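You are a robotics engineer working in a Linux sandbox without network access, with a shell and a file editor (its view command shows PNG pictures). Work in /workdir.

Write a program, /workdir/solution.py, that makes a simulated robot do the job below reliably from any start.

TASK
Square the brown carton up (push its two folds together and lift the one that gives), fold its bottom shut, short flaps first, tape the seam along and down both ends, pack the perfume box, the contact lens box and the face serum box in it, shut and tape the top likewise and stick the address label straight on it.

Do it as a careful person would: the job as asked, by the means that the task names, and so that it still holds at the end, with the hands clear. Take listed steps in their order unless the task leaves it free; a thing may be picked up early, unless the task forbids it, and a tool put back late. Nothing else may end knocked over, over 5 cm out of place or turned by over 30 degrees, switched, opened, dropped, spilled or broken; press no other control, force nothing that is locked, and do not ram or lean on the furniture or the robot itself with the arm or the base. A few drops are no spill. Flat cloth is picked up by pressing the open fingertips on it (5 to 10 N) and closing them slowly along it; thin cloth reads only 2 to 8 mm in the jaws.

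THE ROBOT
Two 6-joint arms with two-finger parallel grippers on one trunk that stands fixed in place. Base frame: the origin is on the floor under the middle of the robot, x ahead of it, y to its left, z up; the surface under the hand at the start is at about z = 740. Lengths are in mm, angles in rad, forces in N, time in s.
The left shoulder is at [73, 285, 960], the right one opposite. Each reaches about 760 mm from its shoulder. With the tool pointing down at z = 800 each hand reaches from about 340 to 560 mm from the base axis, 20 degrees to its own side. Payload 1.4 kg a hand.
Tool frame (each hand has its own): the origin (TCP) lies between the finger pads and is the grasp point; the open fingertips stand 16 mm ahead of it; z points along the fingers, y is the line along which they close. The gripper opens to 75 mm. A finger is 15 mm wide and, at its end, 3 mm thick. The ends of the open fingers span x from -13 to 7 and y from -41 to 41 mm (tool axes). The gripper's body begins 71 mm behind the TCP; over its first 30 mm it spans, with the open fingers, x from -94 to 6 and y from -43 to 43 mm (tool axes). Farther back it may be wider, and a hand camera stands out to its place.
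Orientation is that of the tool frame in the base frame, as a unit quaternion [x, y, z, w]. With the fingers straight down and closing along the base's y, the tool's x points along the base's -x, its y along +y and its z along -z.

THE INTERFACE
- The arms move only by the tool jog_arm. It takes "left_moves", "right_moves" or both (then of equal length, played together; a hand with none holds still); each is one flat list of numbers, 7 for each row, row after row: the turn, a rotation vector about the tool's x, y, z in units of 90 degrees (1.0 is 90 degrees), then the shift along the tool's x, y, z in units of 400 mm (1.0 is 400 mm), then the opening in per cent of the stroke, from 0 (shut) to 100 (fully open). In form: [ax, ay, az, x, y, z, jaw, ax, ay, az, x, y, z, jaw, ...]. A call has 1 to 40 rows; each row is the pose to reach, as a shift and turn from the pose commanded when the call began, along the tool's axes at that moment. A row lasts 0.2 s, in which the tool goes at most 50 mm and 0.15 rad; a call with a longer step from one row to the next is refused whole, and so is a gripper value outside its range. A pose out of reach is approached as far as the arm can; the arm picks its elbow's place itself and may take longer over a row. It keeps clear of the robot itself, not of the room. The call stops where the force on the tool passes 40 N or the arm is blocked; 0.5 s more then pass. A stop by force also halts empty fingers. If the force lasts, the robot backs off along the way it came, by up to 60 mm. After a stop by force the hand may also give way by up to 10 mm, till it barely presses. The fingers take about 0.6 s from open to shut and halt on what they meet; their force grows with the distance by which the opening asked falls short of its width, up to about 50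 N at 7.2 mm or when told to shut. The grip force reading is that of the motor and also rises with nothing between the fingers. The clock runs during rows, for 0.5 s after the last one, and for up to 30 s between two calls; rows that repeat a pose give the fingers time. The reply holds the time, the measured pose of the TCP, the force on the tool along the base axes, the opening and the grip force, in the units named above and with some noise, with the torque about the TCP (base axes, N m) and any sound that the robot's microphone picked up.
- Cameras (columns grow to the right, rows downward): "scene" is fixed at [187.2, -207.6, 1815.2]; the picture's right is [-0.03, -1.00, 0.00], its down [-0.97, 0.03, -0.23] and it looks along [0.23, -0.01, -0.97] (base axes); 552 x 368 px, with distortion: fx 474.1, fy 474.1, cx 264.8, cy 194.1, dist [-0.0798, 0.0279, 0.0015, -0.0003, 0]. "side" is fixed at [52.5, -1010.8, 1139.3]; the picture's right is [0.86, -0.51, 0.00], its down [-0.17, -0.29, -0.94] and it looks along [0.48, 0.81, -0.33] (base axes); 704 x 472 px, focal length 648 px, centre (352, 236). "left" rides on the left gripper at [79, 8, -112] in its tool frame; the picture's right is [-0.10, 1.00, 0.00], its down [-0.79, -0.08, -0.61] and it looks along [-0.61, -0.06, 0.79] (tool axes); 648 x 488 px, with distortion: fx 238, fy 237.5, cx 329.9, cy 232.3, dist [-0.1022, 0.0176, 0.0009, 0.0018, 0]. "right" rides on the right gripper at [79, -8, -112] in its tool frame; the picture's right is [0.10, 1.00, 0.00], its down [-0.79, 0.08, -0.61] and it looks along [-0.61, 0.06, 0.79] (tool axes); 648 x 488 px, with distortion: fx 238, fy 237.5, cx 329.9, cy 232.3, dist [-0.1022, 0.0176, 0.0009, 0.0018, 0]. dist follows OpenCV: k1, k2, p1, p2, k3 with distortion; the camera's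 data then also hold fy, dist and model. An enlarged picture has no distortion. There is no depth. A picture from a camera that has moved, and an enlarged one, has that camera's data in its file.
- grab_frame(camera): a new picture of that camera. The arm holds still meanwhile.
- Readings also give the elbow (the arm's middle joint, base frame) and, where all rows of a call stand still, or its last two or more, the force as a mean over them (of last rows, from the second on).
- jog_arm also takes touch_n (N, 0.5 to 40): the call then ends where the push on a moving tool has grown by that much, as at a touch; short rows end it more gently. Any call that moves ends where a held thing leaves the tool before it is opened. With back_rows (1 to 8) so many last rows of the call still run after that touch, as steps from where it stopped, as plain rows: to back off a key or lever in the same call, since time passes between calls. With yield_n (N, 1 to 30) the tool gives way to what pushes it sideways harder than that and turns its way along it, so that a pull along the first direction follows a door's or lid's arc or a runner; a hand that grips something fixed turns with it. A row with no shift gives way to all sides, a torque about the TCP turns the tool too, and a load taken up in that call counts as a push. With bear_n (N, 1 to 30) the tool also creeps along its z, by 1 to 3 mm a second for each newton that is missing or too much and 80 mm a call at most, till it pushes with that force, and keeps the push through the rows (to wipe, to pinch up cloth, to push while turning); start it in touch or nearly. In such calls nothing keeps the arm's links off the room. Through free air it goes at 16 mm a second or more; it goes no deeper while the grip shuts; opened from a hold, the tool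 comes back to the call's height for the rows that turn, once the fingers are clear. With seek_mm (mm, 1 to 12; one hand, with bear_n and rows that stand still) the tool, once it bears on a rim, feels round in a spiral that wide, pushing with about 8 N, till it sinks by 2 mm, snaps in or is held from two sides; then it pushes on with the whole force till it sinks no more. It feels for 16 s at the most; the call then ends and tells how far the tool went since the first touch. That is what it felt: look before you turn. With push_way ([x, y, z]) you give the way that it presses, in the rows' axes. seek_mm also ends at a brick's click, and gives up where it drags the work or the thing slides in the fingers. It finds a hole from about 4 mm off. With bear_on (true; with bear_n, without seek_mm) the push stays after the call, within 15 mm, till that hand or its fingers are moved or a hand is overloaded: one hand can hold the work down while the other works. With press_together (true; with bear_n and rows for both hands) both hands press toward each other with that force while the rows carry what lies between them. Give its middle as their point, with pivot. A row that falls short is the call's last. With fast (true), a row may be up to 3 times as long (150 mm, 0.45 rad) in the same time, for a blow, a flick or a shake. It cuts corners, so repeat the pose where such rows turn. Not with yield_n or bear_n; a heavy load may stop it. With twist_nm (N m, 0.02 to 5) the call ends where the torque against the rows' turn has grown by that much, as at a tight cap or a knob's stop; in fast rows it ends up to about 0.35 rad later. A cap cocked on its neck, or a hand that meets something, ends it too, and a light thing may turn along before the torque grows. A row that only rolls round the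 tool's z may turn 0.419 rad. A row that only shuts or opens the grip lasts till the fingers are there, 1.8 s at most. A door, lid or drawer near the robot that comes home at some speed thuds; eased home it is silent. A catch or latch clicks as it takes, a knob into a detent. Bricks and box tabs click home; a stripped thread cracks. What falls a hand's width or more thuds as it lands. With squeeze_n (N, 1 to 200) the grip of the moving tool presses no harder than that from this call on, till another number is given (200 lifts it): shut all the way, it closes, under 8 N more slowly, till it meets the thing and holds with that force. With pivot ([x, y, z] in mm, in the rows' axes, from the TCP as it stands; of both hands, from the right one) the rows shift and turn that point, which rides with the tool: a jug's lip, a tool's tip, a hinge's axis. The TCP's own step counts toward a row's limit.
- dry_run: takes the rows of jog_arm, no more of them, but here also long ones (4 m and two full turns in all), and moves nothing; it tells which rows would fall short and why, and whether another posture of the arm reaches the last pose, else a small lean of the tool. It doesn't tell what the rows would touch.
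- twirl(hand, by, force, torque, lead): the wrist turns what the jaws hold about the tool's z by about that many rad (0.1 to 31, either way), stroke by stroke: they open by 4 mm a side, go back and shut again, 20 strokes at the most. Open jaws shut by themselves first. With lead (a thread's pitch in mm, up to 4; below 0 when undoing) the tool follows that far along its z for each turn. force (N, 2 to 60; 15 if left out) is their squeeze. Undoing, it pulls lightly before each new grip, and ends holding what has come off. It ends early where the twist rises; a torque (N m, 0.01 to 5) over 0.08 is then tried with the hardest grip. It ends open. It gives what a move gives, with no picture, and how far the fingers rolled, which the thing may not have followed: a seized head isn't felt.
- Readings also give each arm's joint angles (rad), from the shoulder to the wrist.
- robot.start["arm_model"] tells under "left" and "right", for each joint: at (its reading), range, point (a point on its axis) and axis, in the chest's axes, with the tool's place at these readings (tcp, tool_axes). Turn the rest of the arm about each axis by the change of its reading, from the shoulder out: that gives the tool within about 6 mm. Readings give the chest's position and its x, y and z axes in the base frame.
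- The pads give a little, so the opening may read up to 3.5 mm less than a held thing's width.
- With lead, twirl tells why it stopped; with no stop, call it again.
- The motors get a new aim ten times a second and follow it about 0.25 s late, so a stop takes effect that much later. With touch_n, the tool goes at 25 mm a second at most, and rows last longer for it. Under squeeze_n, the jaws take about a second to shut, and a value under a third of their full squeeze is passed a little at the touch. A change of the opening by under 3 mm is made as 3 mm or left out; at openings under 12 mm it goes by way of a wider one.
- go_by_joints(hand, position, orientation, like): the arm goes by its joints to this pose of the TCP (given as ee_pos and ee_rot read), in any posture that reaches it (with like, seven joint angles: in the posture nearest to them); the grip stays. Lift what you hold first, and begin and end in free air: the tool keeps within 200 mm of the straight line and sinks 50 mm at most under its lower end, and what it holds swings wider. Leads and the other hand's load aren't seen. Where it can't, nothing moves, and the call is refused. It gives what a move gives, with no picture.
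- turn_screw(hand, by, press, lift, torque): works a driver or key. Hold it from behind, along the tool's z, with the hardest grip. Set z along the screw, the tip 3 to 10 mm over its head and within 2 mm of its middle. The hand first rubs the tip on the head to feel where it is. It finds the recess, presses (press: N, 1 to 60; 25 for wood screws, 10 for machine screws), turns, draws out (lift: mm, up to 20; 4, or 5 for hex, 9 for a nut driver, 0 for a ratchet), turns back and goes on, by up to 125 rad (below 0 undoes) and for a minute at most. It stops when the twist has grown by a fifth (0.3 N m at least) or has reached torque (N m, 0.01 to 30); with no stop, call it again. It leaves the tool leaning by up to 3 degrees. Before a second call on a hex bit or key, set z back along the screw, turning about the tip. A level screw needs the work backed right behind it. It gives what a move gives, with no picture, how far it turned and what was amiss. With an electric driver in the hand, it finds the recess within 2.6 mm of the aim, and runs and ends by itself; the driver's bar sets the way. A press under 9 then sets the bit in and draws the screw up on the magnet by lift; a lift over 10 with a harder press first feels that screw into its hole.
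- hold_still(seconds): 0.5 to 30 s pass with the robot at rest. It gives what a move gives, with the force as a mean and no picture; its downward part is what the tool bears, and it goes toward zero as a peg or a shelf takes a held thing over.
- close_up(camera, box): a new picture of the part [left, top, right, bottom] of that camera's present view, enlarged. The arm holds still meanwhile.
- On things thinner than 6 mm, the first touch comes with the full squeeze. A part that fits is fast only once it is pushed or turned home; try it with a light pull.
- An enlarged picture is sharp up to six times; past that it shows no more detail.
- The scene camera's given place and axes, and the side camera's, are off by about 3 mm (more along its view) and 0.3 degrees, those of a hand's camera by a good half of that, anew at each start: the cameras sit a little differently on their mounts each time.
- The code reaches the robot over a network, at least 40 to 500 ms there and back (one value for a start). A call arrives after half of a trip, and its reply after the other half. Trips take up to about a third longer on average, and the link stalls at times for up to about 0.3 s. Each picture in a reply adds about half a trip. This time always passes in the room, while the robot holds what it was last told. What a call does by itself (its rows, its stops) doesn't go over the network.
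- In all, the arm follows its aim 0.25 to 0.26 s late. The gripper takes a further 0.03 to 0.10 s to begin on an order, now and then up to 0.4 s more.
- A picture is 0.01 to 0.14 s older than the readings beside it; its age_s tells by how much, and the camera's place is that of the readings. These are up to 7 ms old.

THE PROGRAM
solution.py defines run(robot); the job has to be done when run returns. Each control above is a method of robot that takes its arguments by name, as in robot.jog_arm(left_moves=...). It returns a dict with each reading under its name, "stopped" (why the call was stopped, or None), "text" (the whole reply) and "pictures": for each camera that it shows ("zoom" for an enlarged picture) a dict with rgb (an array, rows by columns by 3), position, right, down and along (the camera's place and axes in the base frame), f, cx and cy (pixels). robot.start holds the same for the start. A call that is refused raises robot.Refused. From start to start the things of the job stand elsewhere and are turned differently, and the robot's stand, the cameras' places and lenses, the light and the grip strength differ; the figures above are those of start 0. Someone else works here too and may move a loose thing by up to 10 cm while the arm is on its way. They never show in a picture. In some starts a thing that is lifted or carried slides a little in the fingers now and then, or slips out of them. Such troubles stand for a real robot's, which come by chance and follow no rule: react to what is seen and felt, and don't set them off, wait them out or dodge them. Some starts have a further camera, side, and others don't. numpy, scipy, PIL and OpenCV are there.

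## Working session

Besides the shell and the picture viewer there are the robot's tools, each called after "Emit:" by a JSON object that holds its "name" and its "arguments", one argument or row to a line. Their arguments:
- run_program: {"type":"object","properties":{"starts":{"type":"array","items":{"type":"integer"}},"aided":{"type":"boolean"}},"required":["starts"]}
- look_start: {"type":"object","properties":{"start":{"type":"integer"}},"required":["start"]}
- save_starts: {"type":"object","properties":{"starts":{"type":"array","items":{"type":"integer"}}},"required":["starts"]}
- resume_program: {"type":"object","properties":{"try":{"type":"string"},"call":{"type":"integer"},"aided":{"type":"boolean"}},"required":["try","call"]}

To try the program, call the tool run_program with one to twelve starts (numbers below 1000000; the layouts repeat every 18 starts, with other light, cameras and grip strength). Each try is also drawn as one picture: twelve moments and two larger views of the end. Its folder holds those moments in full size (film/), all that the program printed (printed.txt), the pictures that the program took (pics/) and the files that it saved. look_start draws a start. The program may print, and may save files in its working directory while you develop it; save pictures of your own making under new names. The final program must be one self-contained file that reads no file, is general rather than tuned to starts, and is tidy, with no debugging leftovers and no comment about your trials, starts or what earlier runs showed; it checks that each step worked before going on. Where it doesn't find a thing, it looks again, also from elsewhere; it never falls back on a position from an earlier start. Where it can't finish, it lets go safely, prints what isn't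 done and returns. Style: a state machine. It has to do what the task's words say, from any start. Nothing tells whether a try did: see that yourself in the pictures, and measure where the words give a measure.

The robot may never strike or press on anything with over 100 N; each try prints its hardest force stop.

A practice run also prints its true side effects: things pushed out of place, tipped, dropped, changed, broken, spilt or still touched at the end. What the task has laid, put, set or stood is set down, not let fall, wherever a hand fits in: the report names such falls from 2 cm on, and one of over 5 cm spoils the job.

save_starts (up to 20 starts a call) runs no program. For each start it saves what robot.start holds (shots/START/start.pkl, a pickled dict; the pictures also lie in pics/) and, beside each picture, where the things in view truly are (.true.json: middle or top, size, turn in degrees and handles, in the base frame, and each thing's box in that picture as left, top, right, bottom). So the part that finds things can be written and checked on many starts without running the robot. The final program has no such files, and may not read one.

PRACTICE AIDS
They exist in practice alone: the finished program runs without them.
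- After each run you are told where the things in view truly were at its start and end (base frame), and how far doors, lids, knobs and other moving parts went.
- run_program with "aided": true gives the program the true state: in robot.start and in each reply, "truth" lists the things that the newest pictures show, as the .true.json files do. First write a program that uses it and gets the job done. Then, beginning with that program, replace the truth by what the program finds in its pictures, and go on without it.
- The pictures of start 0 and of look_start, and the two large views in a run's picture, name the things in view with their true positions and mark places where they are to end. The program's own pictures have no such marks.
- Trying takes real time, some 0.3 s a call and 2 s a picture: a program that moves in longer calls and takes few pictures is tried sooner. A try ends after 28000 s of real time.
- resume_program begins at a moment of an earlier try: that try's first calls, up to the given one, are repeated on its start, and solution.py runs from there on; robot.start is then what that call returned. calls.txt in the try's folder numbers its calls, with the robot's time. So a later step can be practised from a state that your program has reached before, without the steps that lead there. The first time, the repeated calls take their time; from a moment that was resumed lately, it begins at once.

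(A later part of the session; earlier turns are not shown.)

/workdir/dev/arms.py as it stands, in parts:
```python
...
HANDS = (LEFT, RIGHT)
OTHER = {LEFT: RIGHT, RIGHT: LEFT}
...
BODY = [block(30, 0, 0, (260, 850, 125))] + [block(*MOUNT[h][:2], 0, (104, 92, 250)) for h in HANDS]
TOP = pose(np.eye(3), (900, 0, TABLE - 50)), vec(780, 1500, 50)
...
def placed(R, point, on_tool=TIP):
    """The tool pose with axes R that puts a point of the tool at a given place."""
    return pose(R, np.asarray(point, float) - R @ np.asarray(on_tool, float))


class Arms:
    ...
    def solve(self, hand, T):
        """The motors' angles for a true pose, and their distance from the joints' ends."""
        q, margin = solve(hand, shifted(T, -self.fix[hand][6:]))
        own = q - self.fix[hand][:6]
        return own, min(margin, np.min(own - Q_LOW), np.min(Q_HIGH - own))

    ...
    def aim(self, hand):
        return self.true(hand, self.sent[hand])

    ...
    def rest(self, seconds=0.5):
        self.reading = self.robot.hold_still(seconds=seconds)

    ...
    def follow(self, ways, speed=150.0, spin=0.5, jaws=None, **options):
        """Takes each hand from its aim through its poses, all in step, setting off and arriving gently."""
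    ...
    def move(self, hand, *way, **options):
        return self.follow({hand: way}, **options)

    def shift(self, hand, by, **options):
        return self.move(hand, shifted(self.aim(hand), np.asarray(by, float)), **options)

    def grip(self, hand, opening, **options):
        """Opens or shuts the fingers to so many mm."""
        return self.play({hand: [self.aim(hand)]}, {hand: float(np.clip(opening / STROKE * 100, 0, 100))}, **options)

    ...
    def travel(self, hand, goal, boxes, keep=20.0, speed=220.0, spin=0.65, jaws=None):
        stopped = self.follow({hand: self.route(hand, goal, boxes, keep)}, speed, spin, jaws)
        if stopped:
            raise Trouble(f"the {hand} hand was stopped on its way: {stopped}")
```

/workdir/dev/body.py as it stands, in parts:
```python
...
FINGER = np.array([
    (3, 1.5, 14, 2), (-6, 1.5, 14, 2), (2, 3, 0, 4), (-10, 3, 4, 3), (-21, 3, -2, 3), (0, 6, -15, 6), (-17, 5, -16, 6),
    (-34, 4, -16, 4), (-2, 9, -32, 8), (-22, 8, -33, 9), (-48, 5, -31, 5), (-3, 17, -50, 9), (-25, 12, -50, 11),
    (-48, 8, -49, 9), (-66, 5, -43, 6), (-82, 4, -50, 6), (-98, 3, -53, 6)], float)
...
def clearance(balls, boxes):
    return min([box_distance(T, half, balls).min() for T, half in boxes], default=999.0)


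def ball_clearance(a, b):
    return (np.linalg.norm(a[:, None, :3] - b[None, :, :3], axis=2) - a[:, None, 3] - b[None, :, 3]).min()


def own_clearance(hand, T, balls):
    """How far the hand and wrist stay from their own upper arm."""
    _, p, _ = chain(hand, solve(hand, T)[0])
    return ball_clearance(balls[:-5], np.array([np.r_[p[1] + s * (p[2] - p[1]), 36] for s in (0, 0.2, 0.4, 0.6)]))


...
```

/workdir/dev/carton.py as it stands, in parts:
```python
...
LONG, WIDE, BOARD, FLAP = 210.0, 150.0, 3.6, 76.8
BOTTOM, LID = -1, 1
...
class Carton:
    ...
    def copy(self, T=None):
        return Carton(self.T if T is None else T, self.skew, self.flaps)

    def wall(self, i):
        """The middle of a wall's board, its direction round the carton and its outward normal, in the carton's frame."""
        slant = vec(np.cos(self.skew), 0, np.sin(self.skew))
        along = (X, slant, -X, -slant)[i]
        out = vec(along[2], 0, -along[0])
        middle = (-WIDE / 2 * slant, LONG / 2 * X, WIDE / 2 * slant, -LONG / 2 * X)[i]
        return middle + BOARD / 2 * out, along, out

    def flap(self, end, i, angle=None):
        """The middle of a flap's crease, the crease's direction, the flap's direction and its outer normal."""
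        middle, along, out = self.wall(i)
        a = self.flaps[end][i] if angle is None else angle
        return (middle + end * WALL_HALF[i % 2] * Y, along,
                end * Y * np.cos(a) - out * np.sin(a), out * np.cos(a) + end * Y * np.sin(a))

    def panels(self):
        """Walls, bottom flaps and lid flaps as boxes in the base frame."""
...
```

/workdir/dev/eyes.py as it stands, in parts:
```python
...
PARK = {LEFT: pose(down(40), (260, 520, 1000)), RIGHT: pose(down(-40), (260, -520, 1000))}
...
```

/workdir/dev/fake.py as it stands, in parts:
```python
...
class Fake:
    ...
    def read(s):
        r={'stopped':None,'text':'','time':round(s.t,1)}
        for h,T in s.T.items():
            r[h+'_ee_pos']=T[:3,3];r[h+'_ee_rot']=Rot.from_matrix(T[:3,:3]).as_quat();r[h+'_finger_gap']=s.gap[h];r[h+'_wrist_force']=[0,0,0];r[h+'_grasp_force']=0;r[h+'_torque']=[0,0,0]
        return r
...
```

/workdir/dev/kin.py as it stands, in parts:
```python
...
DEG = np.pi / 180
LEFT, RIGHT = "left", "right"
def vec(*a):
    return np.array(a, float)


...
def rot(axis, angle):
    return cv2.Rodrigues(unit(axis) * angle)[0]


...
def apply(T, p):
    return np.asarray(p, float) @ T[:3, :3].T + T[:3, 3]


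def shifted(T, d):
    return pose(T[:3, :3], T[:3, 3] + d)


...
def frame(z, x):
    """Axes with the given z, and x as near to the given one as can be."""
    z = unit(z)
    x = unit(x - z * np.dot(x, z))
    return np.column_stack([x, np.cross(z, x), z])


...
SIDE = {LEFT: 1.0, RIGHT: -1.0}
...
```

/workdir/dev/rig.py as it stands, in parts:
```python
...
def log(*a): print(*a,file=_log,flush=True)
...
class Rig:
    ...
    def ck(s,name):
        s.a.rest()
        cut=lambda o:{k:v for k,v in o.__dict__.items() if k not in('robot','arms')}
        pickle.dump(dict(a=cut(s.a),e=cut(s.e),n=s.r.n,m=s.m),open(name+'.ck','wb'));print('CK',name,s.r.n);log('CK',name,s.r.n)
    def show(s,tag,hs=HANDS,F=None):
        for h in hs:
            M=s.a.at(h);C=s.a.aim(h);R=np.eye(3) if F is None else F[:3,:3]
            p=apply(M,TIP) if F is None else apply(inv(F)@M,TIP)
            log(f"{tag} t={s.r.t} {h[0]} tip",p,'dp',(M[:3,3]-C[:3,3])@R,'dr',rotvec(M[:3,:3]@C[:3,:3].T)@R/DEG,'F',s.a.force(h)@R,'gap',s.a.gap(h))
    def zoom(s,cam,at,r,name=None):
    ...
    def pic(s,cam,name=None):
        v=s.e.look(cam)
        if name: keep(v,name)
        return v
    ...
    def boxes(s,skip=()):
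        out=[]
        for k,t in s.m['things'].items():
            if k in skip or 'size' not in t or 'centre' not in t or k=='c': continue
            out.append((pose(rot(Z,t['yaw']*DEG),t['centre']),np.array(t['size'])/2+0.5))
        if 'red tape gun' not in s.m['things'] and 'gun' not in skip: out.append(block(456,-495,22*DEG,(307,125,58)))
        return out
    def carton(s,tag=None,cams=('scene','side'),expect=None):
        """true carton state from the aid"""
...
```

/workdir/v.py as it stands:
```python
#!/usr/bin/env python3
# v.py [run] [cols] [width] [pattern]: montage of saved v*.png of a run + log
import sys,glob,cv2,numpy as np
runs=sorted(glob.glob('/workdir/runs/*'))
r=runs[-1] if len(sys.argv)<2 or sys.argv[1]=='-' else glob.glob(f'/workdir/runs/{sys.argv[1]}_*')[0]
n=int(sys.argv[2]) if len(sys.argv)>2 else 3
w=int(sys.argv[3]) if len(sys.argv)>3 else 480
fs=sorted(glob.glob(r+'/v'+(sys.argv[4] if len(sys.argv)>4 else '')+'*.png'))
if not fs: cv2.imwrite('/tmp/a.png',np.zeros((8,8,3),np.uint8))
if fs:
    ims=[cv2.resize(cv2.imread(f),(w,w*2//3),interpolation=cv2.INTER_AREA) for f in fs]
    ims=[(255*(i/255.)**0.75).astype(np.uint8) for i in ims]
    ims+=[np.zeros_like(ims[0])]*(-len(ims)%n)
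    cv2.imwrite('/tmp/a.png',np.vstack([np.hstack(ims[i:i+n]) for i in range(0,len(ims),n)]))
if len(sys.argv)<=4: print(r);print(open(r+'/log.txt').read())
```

View /tmp/a.png

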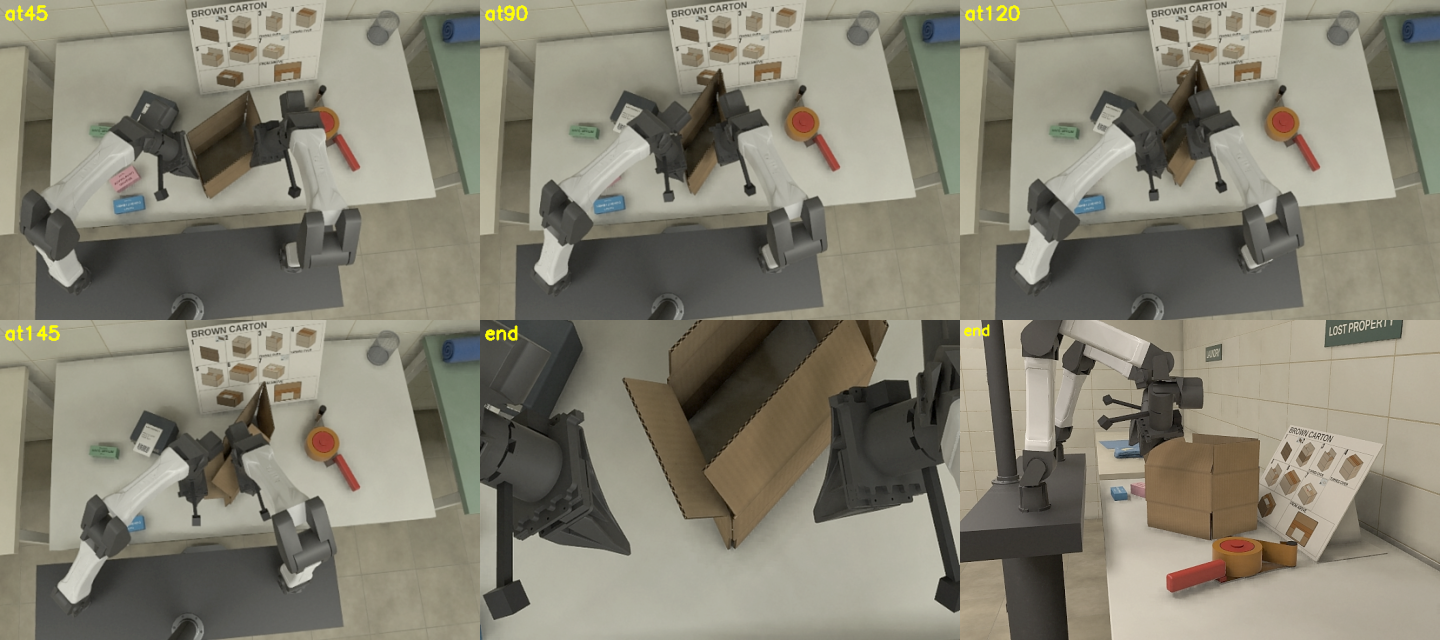

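```bash
cd /workdir
cat > dev/moves.py <<'E'

# ---------------------------------------------------------------- choosing postures

def score(arms, hand, steps, gap, others, enough, beat):
    """The least of reach margin (in half degrees) and clearance (mm) over steps: (pose, boxes to avoid, boxes the tip may touch)."""
    worst = enough
    for T, _, _ in steps:
        worst = min(worst, arms.solve(hand, T)[1] / DEG * 2)
        if worst <= beat:
            return worst
    for T, avoid, touch in steps:
        balls = arms.balls(hand, T, gap)
        depth = (balls[:, :3] - T[:3, 3]) @ T[:3, 2] + balls[:, 3]
        hind = balls[(depth < -12) | (np.arange(len(balls)) >= 2 * len(FINGER))]
        worst = min(worst, clearance(balls, avoid + BODY), clearance(hind, touch + [TOP]), own_clearance(hand, T, balls))
        if others is not None:
            worst = min(worst, ball_clearance(balls, others) - 10)
        if worst <= beat:
            break
    return worst


def best(arms, hand, options, steps, gap, enough=25.0, others=None):
    """The first option whose steps have enough room, else the one with most."""
    top, chosen = -np.inf, None
    for option in options:
        value = score(arms, hand, steps(option), gap, others, enough, top)
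        if value > top:
            top, chosen = value, option
        if top >= enough:
            break
    return chosen, top
E
cat > dev/x_fold.py <<'E'
import itertools
def choices(*ranges):
    """All combinations, those of early entries first."""
    return [tuple(r[i] for r,i in zip(ranges,ix)) for ix in sorted(itertools.product(*(range(len(r)) for r in ranges)),key=sum)]
def facing(K,way):
    return max(range(4),key=lambda i:(K.T[:3,:3]@K.wall(i)[2])@way)
def slot(end,i): return 4+(4 if end==LID else 0)+i
def without(K,*ks): return [b for k,b in enumerate(K.panels()) if k not in ks]
def bent(K,end,i,deg):
    N=K.copy();N.flaps[end][i]=deg*DEG;return N
def hold(g,K,h,end,boxes):
    a=g.a;i=facing(K,-X);R3=K.T[:3,:3]
    def at(o,bend,back=0):
        lean,b,off,sx=o;crease,along,way,out=K.flap(end,i,bend*DEG)
        own=along*np.sign((R3@along)[1])*SIDE[h]
        z=-way*np.cos(lean*DEG)-own*np.sin(lean*DEG)
        return K.T@placed(frame(z,sx*own),crease+way*(FLAP-32+back)+own*off)
    def steps(o):
        b0=K.flaps[end][i]/DEG
        return [(at(o,b,back),boxes,without(K,slot(end,i))) for b,back in((b0,50),(b0,0),(o[1],0))]
    o,v=best(a,h,choices((35,45,25,55),(-15,),(40,25),(1,-1)),steps,40,15,a.balls(OTHER[h]));log('hold',h,o,v)
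    above,on,out=[s[0] for s in steps(o)]
    a.grip(h,45,squeeze_n=200);a.travel(h,above,boxes+K.panels(),keep=12);a.move(h,on,speed=70);a.grip(h,0,squeeze_n=30)
    a.move(h,out,speed=40);K.flaps[end][i]=o[1]*DEG
    return on,above
def let_go(g,K,h,end,way):
    a=g.a;a.move(h,way[0],speed=40);a.grip(h,40,squeeze_n=200);a.move(h,way[1],speed=80);K.flaps[end][facing(K,-X)]=0
def push(g,K,h,end,i,goal,boxes,stay=False):
    a=g.a;R3=K.T[:3,:3];b0=K.flaps[end][i]/DEG;own=SIDE[h]*R3[:,0]*np.sign(R3[1,0]);far=np.cross(own,Z)*SIDE[h]
    def at(o,th,gap=0,r=55):
        lean,pitch,yaw,off=o;crease,along,way,out=K.flap(end,i,th*DEG)
        R=rot(np.cross(far,Z),pitch*DEG)@frame(-Z*np.cos(lean*DEG)-own*np.sin(lean*DEG),own)@rot(Z,yaw*DEG*SIDE[h])
        side=far if i%2 else own;side=R3@along*np.sign((R3@along)@side)
        return placed(R,apply(K.T,crease+way*r+out*(BOARD/2+gap))+side*off,(-1.5,0,16))
    def steps(o):
        return [(at(o,b0,30),boxes+K.panels(),[])]+[(at(o,t),boxes,without(K,slot(end,i))) for t in np.linspace(b0,goal,5)]
    opts=choices((25,15,35),(0,-8,8),(0,15,-15,30,-30),(10,20,0)) if i%2 else choices((35,45,25,55),(0,10,-10,20),(0,20,-20,40,-40),(20,35))
    o,v=best(a,h,opts,steps,0,12,a.balls(OTHER[h]));log('push',h,i,o,v)
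    a.grip(h,0,squeeze_n=200);a.travel(h,at(o,b0,30),boxes+K.panels(),keep=10)
    for t0,t1 in((b0,45),(45,goal)):
        a.move(h,*[at(o,t) for t in np.linspace(t0,t1,6)],speed=50);g.show(f'to {t1}',[h]);g.carton(f'to {t1}')
    g.pic('scene',f'f{i}')
    K.flaps[end][i]=goal*DEG
    if stay: a.shift(h,-3*Z,speed=20);return
    a.move(h,at(o,(goal+75)/2),at(o,75),at(o,55,25),speed=60);K.flaps[end][i]=(goal-32)*DEG
def fold(g,K,end,boxes):
    a=g.a
    for h in(LEFT,RIGHT):
        way=hold(g,K,h,end,boxes);K=g.carton('held',expect=K);K.skew=(K.skew+np.pi/2)/2
        push(g,K,OTHER[h],end,facing(K,-SIDE[h]*Y),128,boxes);K=g.carton('short',expect=K)
        if h==LEFT: let_go(g,K,h,end,way);a.travel(h,PARK[h],boxes+K.panels());K=g.carton('free',expect=K)
    push(g,K,LEFT,end,facing(K,X),90,boxes,True);let_go(g,K,RIGHT,end,way);K=g.carton('far',expect=K)
    push(g,K,RIGHT,end,facing(K,-X),90,boxes,True);g.show('both');g.pic('side','both')
    a.follow({h:[shifted(a.aim(h),70*Z+SIDE[h]*20*Y)] for h in HANDS},speed=60)
    for i in(0,2): K.flaps[end][i]=58*DEG
    return g.carton('folded',expect=K)
E
cat > dev/exp0.py <<'E'
def run(robot):
    g=Rig(robot,('031','g'));a=g.a;boxes=g.boxes();K=g.carton('start')
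    K=fold(g,K,BOTTOM,boxes)
    for h in HANDS: a.travel(h,PARK[h],boxes+K.panels())
    g.zoom('scene',K.T[:3,3]+50*Z,150,'end');g.pic('side','end');g.carton('end');g.ck('h')
E
cat > mk.sh <<'E'
#!/bin/bash
cd /workdir; cat dev/kin.py dev/cam.py dev/body.py dev/flat.py dev/carton.py dev/arms.py dev/eyes.py dev/moves.py dev/rig.py dev/x_*.py dev/exp0.py > solution.py; python3 -m py_compile solution.py
E
./mk.sh; python3 dev/fake.py
```

```text
hold left (35, -15, 40, 1) 15
push right 1 (25, 0, 0, 0) 12
hold right (35, -15, 40, 1) 15
push left 3 (25, 0, 0, 10) 12
push left 2 (35, 10, 20, 20) 12
push right 0 (55, 20, 20, 20) 10.657283248059905

cpu 1.4 sim 74Traceback (most recent call last):
  File "/workdir/dev/fake.py", line 33, in <module>
    try: G['run'](F)
         ~~~~~~~~^^^
  File "solution.py", line 977, in run
    K=fold(g,K,BOTTOM,boxes)
  File "solution.py", line 972, in fold
    a.follow({h:[shifted(a.aim(h),70*Z+SIDE[h]*20*Y)] for h in HANDS},speed=60)
    ~~~~~~~~^^^^^^^^^^^^^^^^^^^^^^^^^^^^^^^^^^^^^^^^^^^^^^^^^^^^^^^^^^^^^^^^^^^
  File "solution.py", line 572, in follow
    return self.play(paths, jaws, **options)
           ~~~~~~~~~^^^^^^^^^^^^^^^^^^^^^^^^
  File "solution.py", line 535, in play
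    raise Trouble(f"the {hand} hand can't reach that far")
sol_.Trouble: the right hand can't reach that far
```

```bash
cd /workdir && python3 - <<'E'
s=open('dev/x_fold.py').read()
s=s.replace("if stay: a.shift(h,-3*Z,speed=20);return","if stay: a.shift(h,-3*Z,speed=20);return [at(o,70),at(o,45,25)]")
s=s.replace("    push(g,K,LEFT,end,facing(K,X),90,boxes,True)","    w={};w[LEFT]=push(g,K,LEFT,end,facing(K,X),90,boxes,True)")
s=s.replace("    push(g,K,RIGHT,end,facing(K,-X),90,boxes,True)","    w[RIGHT]=push(g,K,RIGHT,end,facing(K,-X),90,boxes,True)")
s=s.replace("a.follow({h:[shifted(a.aim(h),70*Z+SIDE[h]*20*Y)] for h in HANDS},speed=60)","a.follow(w,speed=60)")
open('dev/x_fold.py','w').write(s)
E
./mk.sh; python3 dev/fake.py
```

```text
hold left (35, -15, 40, 1) 15
push right 1 (25, 0, 0, 0) 12
hold right (35, -15, 40, 1) 15
push left 3 (25, 0, 0, 10) 12
push left 2 (35, 10, 20, 20) 12
push right 0 (55, 20, 20, 20) 10.657283248059905

cpu 1.7 sim 87
```

Emit:
{"name": "resume_program", "arguments": {
  "try": "031_start8",
  "call": 194,
  "aided": true
}}

```text
start 8: the program ran to its end; ended at 296 s after 82 calls; force stops 0; side effects: none; picture: runs/033_start8/film.png
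truly, at the start (base frame, mm): brown carton middle [340.0, -108.0, 742.0], turned -79.0 degrees; perfume box middle [357.0, 194.0, 758.0], turned 119.0 degrees; brown carton inside top [296.0, -117.0, 818.0], turned -79.0 degrees; contact lens box middle [272.0, 184.0, 753.0], turned 95.0 degrees; face serum box middle [526.0, 264.0, 757.0], turned -100.0 degrees; address label middle [535.0, 101.0, 815.0], turned -118.0 degrees; brown carton left wall middle [334.0, -79.0, 748.0], turned to 2.0 degrees (shut 90.0, open 0.0); brown carton left bottom flap middle [251.0, -96.0, 748.0], turned to 0.0 degrees (shut 90.0, open 0.0); brown carton front bottom flap middle [253.0, -126.0, 742.0], turned to 0.0 degrees (shut 90.0, open 0.0); brown carton left top flap middle [417.0, -62.0, 748.0], turned to 0.0 degrees (shut 90.0, open 0.0); brown carton back wall middle [370.0, -255.0, 751.0], turned to 178.0 degrees (shut 90.0, open 0.0); brown carton front top flap middle [427.0, -91.0, 742.0], turned to 0.0 degrees (shut 90.0, open 0.0); brown carton back bottom flap middle [283.0, -273.0, 751.0], turned to 0.0 degrees (shut 90.0, open 0.0); brown carton right wall middle [376.0, -285.0, 744.0], turned to 2.0 degrees (shut 90.0, open 0.0); brown carton right bottom flap middle [293.0, -302.0, 744.0], turned to -0.0 degrees (shut 90.0, open 0.0); brown carton back top flap middle [457.0, -238.0, 751.0], turned to 0.0 degrees (shut 90.0, open 0.0)
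truly, at the end (base frame, mm): brown carton middle [256.0, -139.0, 866.0], turned -67.0 degrees; perfume box middle [357.0, 194.0, 758.0], turned 119.0 degrees; brown carton inside top [326.0, -109.0, 911.0], turned -67.0 degrees; contact lens box middle [272.0, 184.0, 753.0], turned 95.0 degrees; face serum box middle [526.0, 264.0, 757.0], turned -100.0 degrees; address label middle [535.0, 101.0, 815.0], turned -118.0 degrees; brown carton right bottom flap middle [373.0, -248.0, 951.0], turned to -10.2 degrees (shut 90.0, open 0.0); red tape gun middle [456.0, -495.0, 769.0], turned 22.0 degrees; brown carton right wall middle [374.0, -241.0, 866.0], turned to 63.1 degrees (shut 90.0, open 0.0); brown carton right top flap middle [374.0, -241.0, 782.0], turned to -0.0 degrees (shut 90.0, open 0.0); brown carton front bottom flap middle [257.0, -139.0, 955.0], turned to 1.5 degrees (shut 90.0, open 0.0); brown carton back bottom flap middle [396.0, -153.0, 952.0], turned to 22.5 degrees (shut 90.0, open 0.0); brown carton back wall middle [409.0, -147.0, 866.0], turned to 116.9 degrees (shut 90.0, open 0.0); brown carton front top flap middle [255.0, -139.0, 778.0], turned to -1.0 degrees (shut 90.0, open 0.0)
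truly, parts that move: brown carton left wall turns from 90 (shut) to 0 (open) degrees: 2 at the start, 2 to 135 on the way, 63.1 at the end; brown carton left bottom flap turns from 90 (shut) to 0 (open) degrees: 0 at the start, -1.8 to 13.8 on the way, -1.4 at the end; brown carton front bottom flap turns from 90 (shut) to 0 (open) degrees: 0 at the start, -11.1 to 8.6 on the way, 1.5 at the end; brown carton left top flap turns from 90 (shut) to 0 (open) degrees: 0 at the start, -3.4 to 0 on the way, -1.4 at the end; brown carton back wall turns from 90 (shut) to 0 (open) degrees: 178 at the start, 45 to 178 on the way, 116.9 at the end; brown carton front top flap turns from 90 (shut) to 0 (open) degrees: 0 at the start, -7.7 to 13.3 on the way, -1 at the end; brown carton back bottom flap turns from 90 (shut) to 0 (open) degrees: 0 at the start, 0 to 42.2 on the way, 22.5 at the end; brown carton right wall turns from 90 (shut) to 0 (open) degrees: 2 at the start, 2 to 135 on the way, 63.1 at the end
CK h 276
```

```bash
cd /workdir && ./v.py - 4 400
```

```text
/workdir/runs/033_start8
start t=0 at [ 366.5 -139.5  866.3] x [   7 -100    0] y [   0    0 -100] skew 79 B [ 1 -1  4  0] L [-1  0  1  0] e1 lb bt lt
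hold left (35, -15, 40, 1) 15
held t=206.9 at [ 359.3 -140.1  870.9] x [   6 -100    0] y [   6    0 -100] skew 79 B [-10  -1   4   0] L [-3  0  1  0] e1 rt
push right 1 (25, 0, 0, 0) 12
to 45 t=215.3 r tip [ 359.9 -212.2  959.9] dp [-1.9 -1.3  2.6] dr [-0.1  0.3  0.3] F [ 0.4 -2.8  4.4] gap 0.0
to 45 t=215.3 at [350.7 -94.3 869.1] x [   6 -100    0] y [   4    0 -100] skew 115 B [-11   4   5   0] L [-1  0  1  0] e1 bt
to 128 t=218.0 r tip [ 368.7 -197.2  888.9] dp [2.1 6.  3.7] dr [ 2.  -0.2 -0.5] F [0.  0.2 8.6] gap 0.0
to 128 t=218.0 at [334.1 -73.8 868.4] x [   6 -100    0] y [   4    0 -100] skew 135 B [-11  16   5  -2] L [0 0 1 0] e1 lt
short t=221.0 at [ 356.8 -106.8  871. ] x [   6 -100    0] y [   6    0 -100] skew 104 B [-9  7  4 -1] L [-3  0  1  0] e1 bt
free t=230.9 at [ 357.  -106.5  866.3] x [   9 -100    0] y [   0    0 -100] skew 99 B [ 0  7  3 -1] L [0 0 1 0] e1 lt
hold right (35, -15, 40, 1) 15
held t=241.7 at [ 351.8 -109.7  870. ] x [   9 -100    0] y [   5    0 -100] skew 92 B [-10   6   3  -1] L [-3  0  1  0] e1 lt
push left 3 (25, 0, 15, 10) 12
to 45 t=250.4 l tip [350.2 -36.  957.9] dp [-1.9  2.5  1.2] dr [0.4 0.5 0. ] F [-6.3  8.6 -2.3] gap 0.0
to 45 t=250.4 at [ 347.  -146.7  869.1] x [   9 -100    0] y [   4    0 -100] skew 63 B [-11   3   1   5] L [-2  0  1  0] e1 bt
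to 128 t=253.2 l tip [361.5 -56.2 893.1] dp [  4.9 -10.3   8.5] dr [-3.  -0.7  0.2] F [ 4.1 -3.1  8.2] gap 0.0
to 128 t=253.2 at [ 327.3 -174.6  867.9] x [   9 -100    0] y [   3    0 -100] skew 37 B [-11   1   1  14] L [-1  0  1  0] e1 
short t=256.1 at [ 347.6 -144.9  870. ] x [   9 -100    0] y [   5    0 -100] skew 64 B [-10   1   4   2] L [-3  0  1  0] e1 bt
push left 2 (45, 0, 40, 35) 11.285605806430532
to 45 t=262.9 l tip [ 391.8 -149.6  978.2] dp [ 15.8 -10.2  16.1] dr [-3.  -4.3  0.4] F [ 7.9 -5.   5.2] gap 0.0
to 45 t=262.9 at [ 341.  -144.1  878.7] x [ 10 -99   0] y [ 23   2 -97] skew 65 B [ 3 -5 18  1] L [5 0 1 0] e1 
to 90 t=265.1 l tip [ 382.1 -157.7  954.2] dp [ 21.  -16.4  30.7] dr [-5.8 -6.7  0.2] F [ 4.4  0.  10.7] gap 0.0
to 90 t=265.1 at [ 339.7 -147.5  871. ] x [   9 -100    0] y [ 13   1 -99] skew 64 B [ -3 -16  39   1] L [13  0  1 -3] e1 
far t=270.7 at [ 315.6 -150.1  866.3] x [   9 -100    0] y [   0    0 -100] skew 70 B [  1 -14  42   0] L [ 3  0 -2 -1] e1 
push right 0 (35, 20, 20, 35) 4.89792640667601
to 45 t=277.3 r tip [ 260.9 -163.3  949.6] dp [-20.8  -0.2  -6.6] dr [0.7 5.9 0.2] F [-6.2  1.3  6.6] gap 0.0
to 45 t=277.3 at [ 325.6 -147.2  866.4] x [ 17 -99   0] y [   0    0 -100] skew 65 B [  9 -17  41  -1] L [ 1  0  0 -1] e1 
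to 90 t=279.5 r tip [ 283.6 -154.5  917.5] dp [-15.6   6.5  -0.7] dr [2.6 4.1 1.2] F [-8.2 -0.7 12.9] gap 0.0
to 90 t=279.5 at [ 342.4 -140.1  866.3] x [ 32 -95   0] y [   0    0 -100] skew 50 B [  2 -25  40  -1] L [-7  0  1 -1] e1 
both t=280.9 l tip [ 391.3 -148.6  942.9] dp [29.4 -7.8 22.9] dr [-3.5 -7.6  2.7] F [6.  0.9 4.2] gap 0.0
both t=280.9 r tip [ 285.1 -153.   917.4] dp [-14.2   8.    2.1] dr [3.  3.6 1.2] F [-7.6 -1.5 14.7] gap 0.0
folded t=283.1 at [ 332.4 -142.6  866.3] x [ 39 -92   0] y [   0    0 -100] skew 63 B [  2 -10  22  -1] L [-1  0  0 -1] e1 lt
end t=294.6 at [ 332.5 -143.   866.4] x [ 40 -92   0] y [   0    0 -100] skew 63 B [  2 -10  22  -1] L [-1  0  0 -1] e1 lb bt lt
CK h 276
```

View /tmp/a.png

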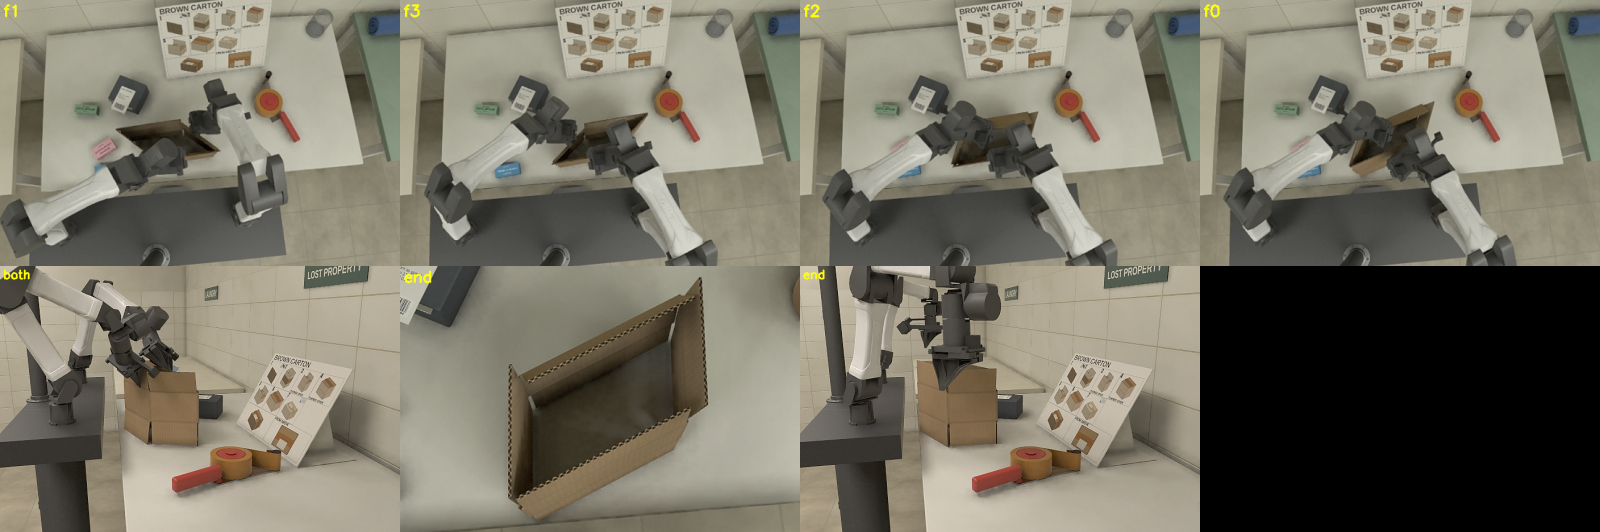

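```bash
cd /workdir
python3 - <<'E'
s=open('dev/x_fold.py').read()
s=s.replace("choices((35,45,25,55),(-15,),(40,25),(1,-1))","choices((35,45,25,55),(0,),(40,55,25),(1,-1))")
s=s.replace("def fold(g,K","""def short(g,K,h,end,goal,boxes,waits=(0,)):
    a=g.a;R3=K.T[:3,:3];own=SIDE[h]*R3[:,0]*np.sign(R3[1,0]);far=np.cross(own,Z)*SIDE[h];i=facing(K,own)
    N=K.copy();n=facing(K,-X);keep=N.wall(n)[0];N.skew=np.pi/2;N.T=shifted(N.T,R3@(keep-N.wall(n)[0]))
    def at(o,th,gap=0,r=55,s=9):
        l0,l1,pitch,yaw=o;crease,along,way,out=N.flap(end,i,th*DEG);lean=np.interp(th,(0,90),(l0,l1))
        R=rot(np.cross(far,Z),pitch*DEG)@frame(-Z*np.cos(lean*DEG)-own*np.sin(lean*DEG),-far)@rot(Z,yaw*DEG*SIDE[h])
        return placed(R,apply(N.T,crease+way*r+out*(BOARD/2+1.5+gap))+far*(s-WIDE/2),(5,0,16))
    def steps(o):
        return [(at(o,0,30,s=20),boxes+K.panels(),[])]+[(at(o,t),boxes,without(N,slot(end,i),slot(end,n),n)) for t in np.linspace(0,goal,5)]
    o,v=best(a,h,choices((40,30,50),(25,15,30),(-3,-8,0),(0,8,-8)),steps,0,12,a.balls(OTHER[h]));log('short',h,i,o,v,[round(clearance(a.balls(h,s[0],0),[N.panels()[k] for k in(n,slot(end,n))])) for s in steps(o)])
    a.grip(h,0,squeeze_n=200);a.travel(h,at(o,0,30,s=20),boxes+K.panels(),keep=10)
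    for t0,t1 in((0,20),(20,50),(50,90)):
        a.move(h,*[at(o,t) for t in np.linspace(t0,t1,4)],speed=50);g.show(f'to {t1}',[h]);g.carton(f'to {t1}')
    for w in waits:
        a.move(h,*[at(o,t) for t in np.linspace(90,goal,4)],speed=50)
        if w: a.rest(w)
        g.show(f'to {goal}',[h]);g.carton(f'to {goal} {w}s');g.pic('scene',f'f{i}')
        a.move(h,at(o,(goal+75)/2),at(o,75),at(o,55,25),speed=60);g.carton('off')
    K.flaps[end][i]=(goal-32)*DEG;K.T,K.skew=N.T,N.skew
def fold(g,K""")
s=s.replace("K=g.carton('held',expect=K);K.skew=(K.skew+np.pi/2)/2","K=g.carton('held',expect=K)")
s=s.replace("push(g,K,OTHER[h],end,facing(K,-SIDE[h]*Y),128,boxes)","short(g,K,OTHER[h],end,128,boxes,(0,0,10) if h==LEFT else (10,))")
open('dev/x_fold.py','w').write(s)
E
./mk.sh; python3 dev/fake.py
```

```text
hold left (35, 0, 40, 1) 15
short right 1 (30, 15, 0, 0) 12 [41, 11, 8, 8, 7, 7]
hold right (35, 0, 40, 1) 15
short left 3 (40, 15, -3, 0) 12 [42, 12, 9, 9, 9, 9]
push left 2 (45, 0, 0, 20) 12
push right 0 (45, 0, 0, 35) 12

cpu 0.8 sim 116
```

Emit:
{"name": "resume_program", "arguments": {
  "try": "031_start8",
  "call": 194,
  "aided": true
}}

```text
start 8: the program crashed; ended at 252 s after 48 calls; force stops 4, the hardest at 54 N; side effects: none; picture: runs/034_start8/film.png
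truly, at the start (base frame, mm): brown carton middle [340.0, -108.0, 742.0], turned -79.0 degrees; perfume box middle [357.0, 194.0, 758.0], turned 119.0 degrees; brown carton inside top [296.0, -117.0, 818.0], turned -79.0 degrees; contact lens box middle [272.0, 184.0, 753.0], turned 95.0 degrees; face serum box middle [526.0, 264.0, 757.0], turned -100.0 degrees; address label middle [535.0, 101.0, 815.0], turned -118.0 degrees; brown carton left wall middle [334.0, -79.0, 748.0], turned to 2.0 degrees (shut 90.0, open 0.0); brown carton left bottom flap middle [251.0, -96.0, 748.0], turned to 0.0 degrees (shut 90.0, open 0.0); brown carton front bottom flap middle [253.0, -126.0, 742.0], turned to 0.0 degrees (shut 90.0, open 0.0); brown carton left top flap middle [417.0, -62.0, 748.0], turned to 0.0 degrees (shut 90.0, open 0.0); brown carton back wall middle [370.0, -255.0, 751.0], turned to 178.0 degrees (shut 90.0, open 0.0); brown carton front top flap middle [427.0, -91.0, 742.0], turned to 0.0 degrees (shut 90.0, open 0.0); brown carton back bottom flap middle [283.0, -273.0, 751.0], turned to 0.0 degrees (shut 90.0, open 0.0); brown carton right wall middle [376.0, -285.0, 744.0], turned to 2.0 degrees (shut 90.0, open 0.0); brown carton right bottom flap middle [293.0, -302.0, 744.0], turned to -0.0 degrees (shut 90.0, open 0.0); brown carton back top flap middle [457.0, -238.0, 751.0], turned to 0.0 degrees (shut 90.0, open 0.0)
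truly, at the end (base frame, mm): brown carton middle [263.0, -100.0, 866.0], turned -91.0 degrees; perfume box middle [357.0, 194.0, 758.0], turned 119.0 degrees; brown carton inside top [339.0, -100.0, 911.0], turned -91.0 degrees; contact lens box middle [272.0, 184.0, 753.0], turned 95.0 degrees; face serum box middle [526.0, 264.0, 757.0], turned -100.0 degrees; address label middle [535.0, 101.0, 815.0], turned -118.0 degrees; brown carton right bottom flap middle [338.0, -202.0, 951.0], turned to 1.4 degrees (shut 90.0, open 0.0); brown carton right wall middle [338.0, -203.0, 866.0], turned to 93.4 degrees (shut 90.0, open 0.0); brown carton front bottom flap middle [263.0, -100.0, 955.0], turned to 1.1 degrees (shut 90.0, open 0.0); brown carton back bottom flap middle [412.0, -92.0, 955.0], turned to 6.3 degrees (shut 90.0, open 0.0); brown carton back wall middle [416.0, -92.0, 866.0], turned to 86.6 degrees (shut 90.0, open 0.0); brown carton right top flap middle [338.0, -204.0, 782.0], turned to -1.4 degrees (shut 90.0, open 0.0); brown carton left bottom flap middle [341.0, 12.0, 951.0], turned to -1.4 degrees (shut 90.0, open 0.0); brown carton front top flap middle [264.0, -100.0, 778.0], turned to 1.4 degrees (shut 90.0, open 0.0); brown carton left wall middle [341.0, 11.0, 866.0], turned to 93.4 degrees (shut 90.0, open 0.0); brown carton back top flap middle [416.0, -92.0, 778.0], turned to -0.5 degrees (shut 90.0, open 0.0)
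truly, parts that move: brown carton left wall turns from 90 (shut) to 0 (open) degrees: 2 at the start, 2 to 134.4 on the way, 93.4 at the end; brown carton left bottom flap turns from 90 (shut) to 0 (open) degrees: 0 at the start, -2.6 to 0 on the way, -1.4 at the end; brown carton front bottom flap turns from 90 (shut) to 0 (open) degrees: 0 at the start, -0.1 to 4.2 on the way, 1.1 at the end; brown carton left top flap turns from 90 (shut) to 0 (open) degrees: 0 at the start, 0 to 0 on the way, 0 at the end; brown carton back wall turns from 90 (shut) to 0 (open) degrees: 178 at the start, 45.6 to 178 on the way, 86.6 at the end; brown carton front top flap turns from 90 (shut) to 0 (open) degrees: 0 at the start, -0.7 to 10.1 on the way, 1.4 at the end; brown carton back bottom flap turns from 90 (shut) to 0 (open) degrees: 0 at the start, 0 to 6.8 on the way, 6.3 at the end; brown carton right wall turns from 90 (shut) to 0 (open) degrees: 2 at the start, 2 to 134.4 on the way, 93.4 at the end
Traceback (most recent call last):
  File "solution.py", line 996, in run
    K=fold(g,K,BOTTOM,boxes)
  File "solution.py", line 988, in fold
    if h==LEFT: let_go(g,K,h,end,way);a.travel(h,PARK[h],boxes+K.panels());K=g.carton('free',expect=K)
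                                      ~~~~~~~~^^^^^^^^^^^^^^^^^^^^^^^^^^^^
  File "solution.py", line 647, in travel
    stopped = self.follow({hand: self.route(hand, goal, boxes, keep)}, speed, spin, jaws)
  File "solution.py", line 572, in follow
    return self.play(paths, jaws, **options)
           ~~~~~~~~~^^^^^^^^^^^^^^^^^^^^^^^^
  File "solution.py", line 549, in play
    raise Trouble("an arm fell short of its way")
<run_path>.Trouble: an arm fell short of its way
```

```bash
cd /workdir && ./v.py - 4 400
```

```text
/workdir/runs/034_start8
start t=0 at [ 366.5 -139.5  866.3] x [   7 -100    0] y [   0    0 -100] skew 79 B [ 1 -1  4  0] L [-1  0  1  0] e1 lb bt lt
hold left (35, 0, 40, 1) 15
held t=206.3 at [ 364.8 -138.8  866.8] x [   7 -100    0] y [   0    0 -100] skew 79 B [ 0 -1  4  0] L [0 0 1 0] e1 lt
short right 1 (30, 15, 0, 0) 12 [41, 11, 8, 8, 7, 7]
to 20 t=212.2 r tip [ 312.7 -232.3  963.4] dp [  1.6 -12.4  -2.9] dr [-3.6 -1.2  1.3] F [ 5.6 -7.6  4.7] gap 0.0
to 20 t=212.2 at [ 364.4 -118.5  866.3] x [   7 -100    0] y [   0    0 -100] skew 93 B [0 3 5 0] L [0 0 1 0] e1 lt
to 50 t=213.9 r tip [ 313.5 -221.4  946. ] dp [  3.9 -24.8  -5.1] dr [-6.9 -2.1  2.5] F [  5.5 -11.6   4.7] gap 0.0
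to 50 t=213.9 at [354.4 -87.4 866.3] x [   7 -100    0] y [   0    0 -100] skew 113 B [1 4 6 0] L [0 0 1 0] e1 lt
   TEXT[212] stopped in row 5 (right hand): the force on the tool passed its limit at 45 N (the readings are from after the stop); the commanded pose is now the measured one
to 90 t=215.9 r tip [ 316.8 -216.6  929.4] dp [0. 0. 0.] dr [0. 0. 0.] F [ 1.7 -5.   6.1] gap 0.0
to 90 t=215.9 at [345.2 -74.2 866.7] x [   5 -100    0] y [   0    0 -100] skew 120 B [ 0  4  7 -1] L [ 3  0 -1  0] e1 lt
   TEXT[215] stopped in row 9 (right hand): the force on the tool passed its limit at 54 N (the readings are from after the stop); the commanded pose is now the measured one
to 128 t=218.7 r tip [ 308.2 -189.   905.9] dp [0. 0. 0.] dr [0. 0. 0.] F [ 0.8 -7.8 14.5] gap 0.0
to 128 0s t=218.7 at [323.8 -52.6 866.1] x [   2 -100    0] y [   1    0 -100] skew 134 B [ 0  3  6 -2] L [ 8 -4 -1  0] e0 
off t=221.5 at [345.8 -91.3 867.8] x [   1 -100    0] y [   2    0 -100] skew 99 B [ 2  2  6 -2] L [ 3 -1 -1  0] e1 
   TEXT[222] stopped in row 11 (right hand): the force on the tool passed its limit at 50 N (the readings are from after the stop); the commanded pose is now the measured one
to 128 t=224.6 r tip [ 301.9 -182.   905.1] dp [0. 0. 0.] dr [0. 0. 0.] F [-0.8 -4.1 12.9] gap 0.0
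to 128 0s t=224.6 at [315.4 -49.5 866.1] x [   0 -100    0] y [   1    0 -100] skew 134 B [ 3  0  6 -3] L [ 9 -4  0  0] e1 
off t=227.4 at [341.3 -93.  868.1] x [   0 -100    0] y [   2    0 -100] skew 97 B [ 3  2  6 -1] L [ 3 -1  0  0] e1 
   TEXT[229] stopped in row 11 (right hand): the force on the tool passed its limit at 45 N (the readings are from after the stop); the commanded pose is now the measured one
to 128 t=241.2 r tip [ 300.1 -178.8  905. ] dp [ 0.1 -0.  -0.1] dr [-0. -0. -0.] F [ 1.  -3.6 13.1] gap 0.0
to 128 10s t=241.2 at [312.6 -50.5 866.1] x [  -1 -100    0] y [   2    0 -100] skew 132 B [ 4 -1  6 -2] L [10 -5 -1  0] e1 lt
off t=244.0 at [336.9 -96.  869. ] x [  -1 -100    0] y [   3    0 -100] skew 94 B [ 4  1  6 -1] L [ 4 -1 -1  0] e1 lt
short t=244.0 at [337.1 -96.  868.9] x [  -1 -100    0] y [   3    0 -100] skew 94 B [ 4  1  6 -1] L [ 4 -1 -1  0] e1 lt
   TEXT[242] left hand out of reach, approached as far as the arm can: row 15 (row 15: joint 4 at its end (1 is at the shoulder); short by 39.0 mm and 0.122 rad)
```

View /tmp/a.png

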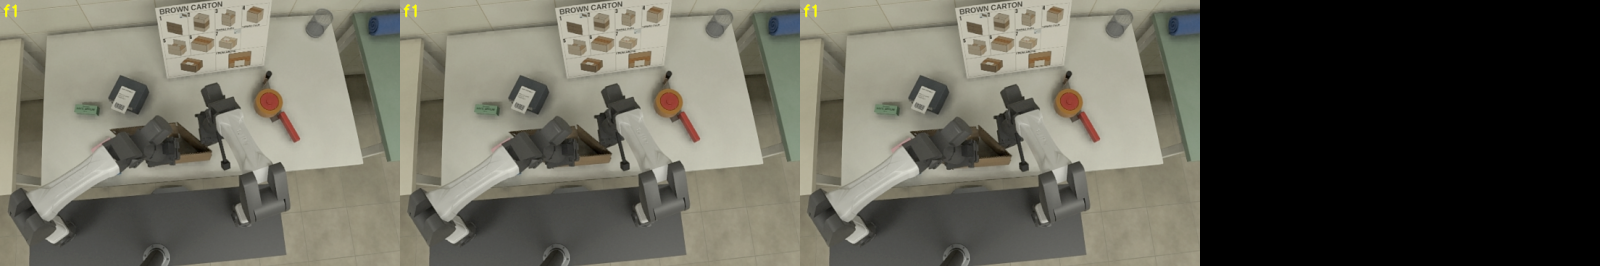

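```bash
cd /workdir
ls runs/034_start8; tail -3 runs/034_start8/calls.txt | cut -c1-600; python3 - <<'E'
import pickle
d=pickle.load(open('/workdir/shots/8/start.pkl','rb'))
for j in d['arm_model']['left']['joints'] if 'joints' in d['arm_model']['left'] else d['arm_model']['left']: print(j)
E
```

```text
calls.txt
film
film.png
log.txt
pics
printed.txt
solution.py
v001_f1.png
v002_f1.png
v003_f1.png
240 246.9 s jog_arm
241 248.5 s jog_arm
242 252.2 s jog_arm
at
range
point
axis
slides
tcp
tool_axes
```

```bash
cd /workdir && python3 - <<'E'
import pickle,numpy as np
d=pickle.load(open('/workdir/shots/8/start.pkl','rb'))
print(d['arm_model']['left']['range'])
E
cat > /tmp/t.py <<'E'
def run(robot):
    g=Rig(robot,('031','g'));a=g.a;boxes=g.boxes();K=g.carton('start')
    way=hold(g,K,LEFT,BOTTOM,boxes);let_go(g,K,LEFT,BOTTOM,way)
    K.T=shifted(K.T,vec(-27,43,2));K.skew=94*DEG
    np.set_printoptions(precision=2)
    p=a.play
    def play(paths,*x,**k):
        for T in paths[LEFT]: log(a.solve(LEFT,T))
        p(paths,*x,**k)
    a.play=play
    a.travel(LEFT,PARK[LEFT],boxes+K.panels())
E
cp dev/exp0.py /tmp/keep.py; cp /tmp/t.py dev/exp0.py; ./mk.sh; python3 dev/fake.py; cp /tmp/keep.py dev/exp0.py
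```

```text
[[-2.58309, 3.01942], [-1.53589, 2.05949], [0.0, 0.0], [0.03491, 3.05433], [-1.53589, 1.53589], [0.03491, 3.10669], [-2.05949, 2.05949]]
hold left (35, 0, 40, 1) 15
(array([ 0.99,  0.31,  1.29,  1.  ,  1.27, -0.44]), np.float64(0.5328433634119967))
(array([ 1.06,  0.27,  1.22,  1.09,  1.3 , -0.38]), np.float64(0.440620072402067))
(array([ 1.04,  0.25,  1.19,  1.14,  1.32, -0.34]), np.float64(0.3883613587964576))
(array([ 0.94,  0.25,  1.2 ,  1.16,  1.34, -0.33]), np.float64(0.3732485234748064))
(array([ 0.84,  0.25,  1.22,  1.17,  1.35, -0.32]), np.float64(0.35795929192063847))
(array([ 0.74,  0.25,  1.23,  1.19,  1.36, -0.31]), np.float64(0.34247897855257703))
(array([ 0.64,  0.25,  1.25,  1.2 ,  1.38, -0.29]), np.float64(0.3267898898023094))
(array([ 0.53,  0.25,  1.26,  1.22,  1.39, -0.28]), np.float64(0.31087982758015587))
(array([ 0.43,  0.25,  1.27,  1.24,  1.41, -0.27]), np.float64(0.29486598475429426))
(array([ 0.32,  0.25,  1.29,  1.25,  1.42, -0.26]), np.float64(0.27880815354202904))
(array([ 0.22,  0.25,  1.3 ,  1.27,  1.43, -0.24]), np.float64(0.2627052173248061))
(array([ 0.11,  0.26,  1.32,  1.28,  1.45, -0.23]), np.float64(0.24655601031832086))
(array([ 0.01,  0.26,  1.33,  1.3 ,  1.46, -0.22]), np.float64(0.2303593236632655))
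(array([-0.1 ,  0.26,  1.35,  1.32,  1.48, -0.2 ]), np.float64(0.21411390860945145))
(array([-0.21,  0.26,  1.36,  1.33,  1.49, -0.19]), np.float64(0.19789361574792386))
(array([-0.31,  0.26,  1.38,  1.35,  1.5 , -0.18]), np.float64(0.18162724483424197))
(array([-0.42,  0.26,  1.39,  1.36,  1.52, -0.16]), np.float64(0.16529908840572416))
(array([-0.53,  0.26,  1.41,  1.38,  1.53, -0.15]), np.float64(0.14890828875237938))
(array([-0.64,  0.26,  1.42,  1.4 ,  1.55, -0.14]), np.float64(0.1324539549596948))
(array([-0.74,  0.26,  1.44,  1.41,  1.56, -0.12]), np.float64(0.11593514718463505))
(array([-0.8 ,  0.26,  1.44,  1.42,  1.57, -0.12]), np.float64(0.10765995006388218))

cpu 0.1 sim 17
```

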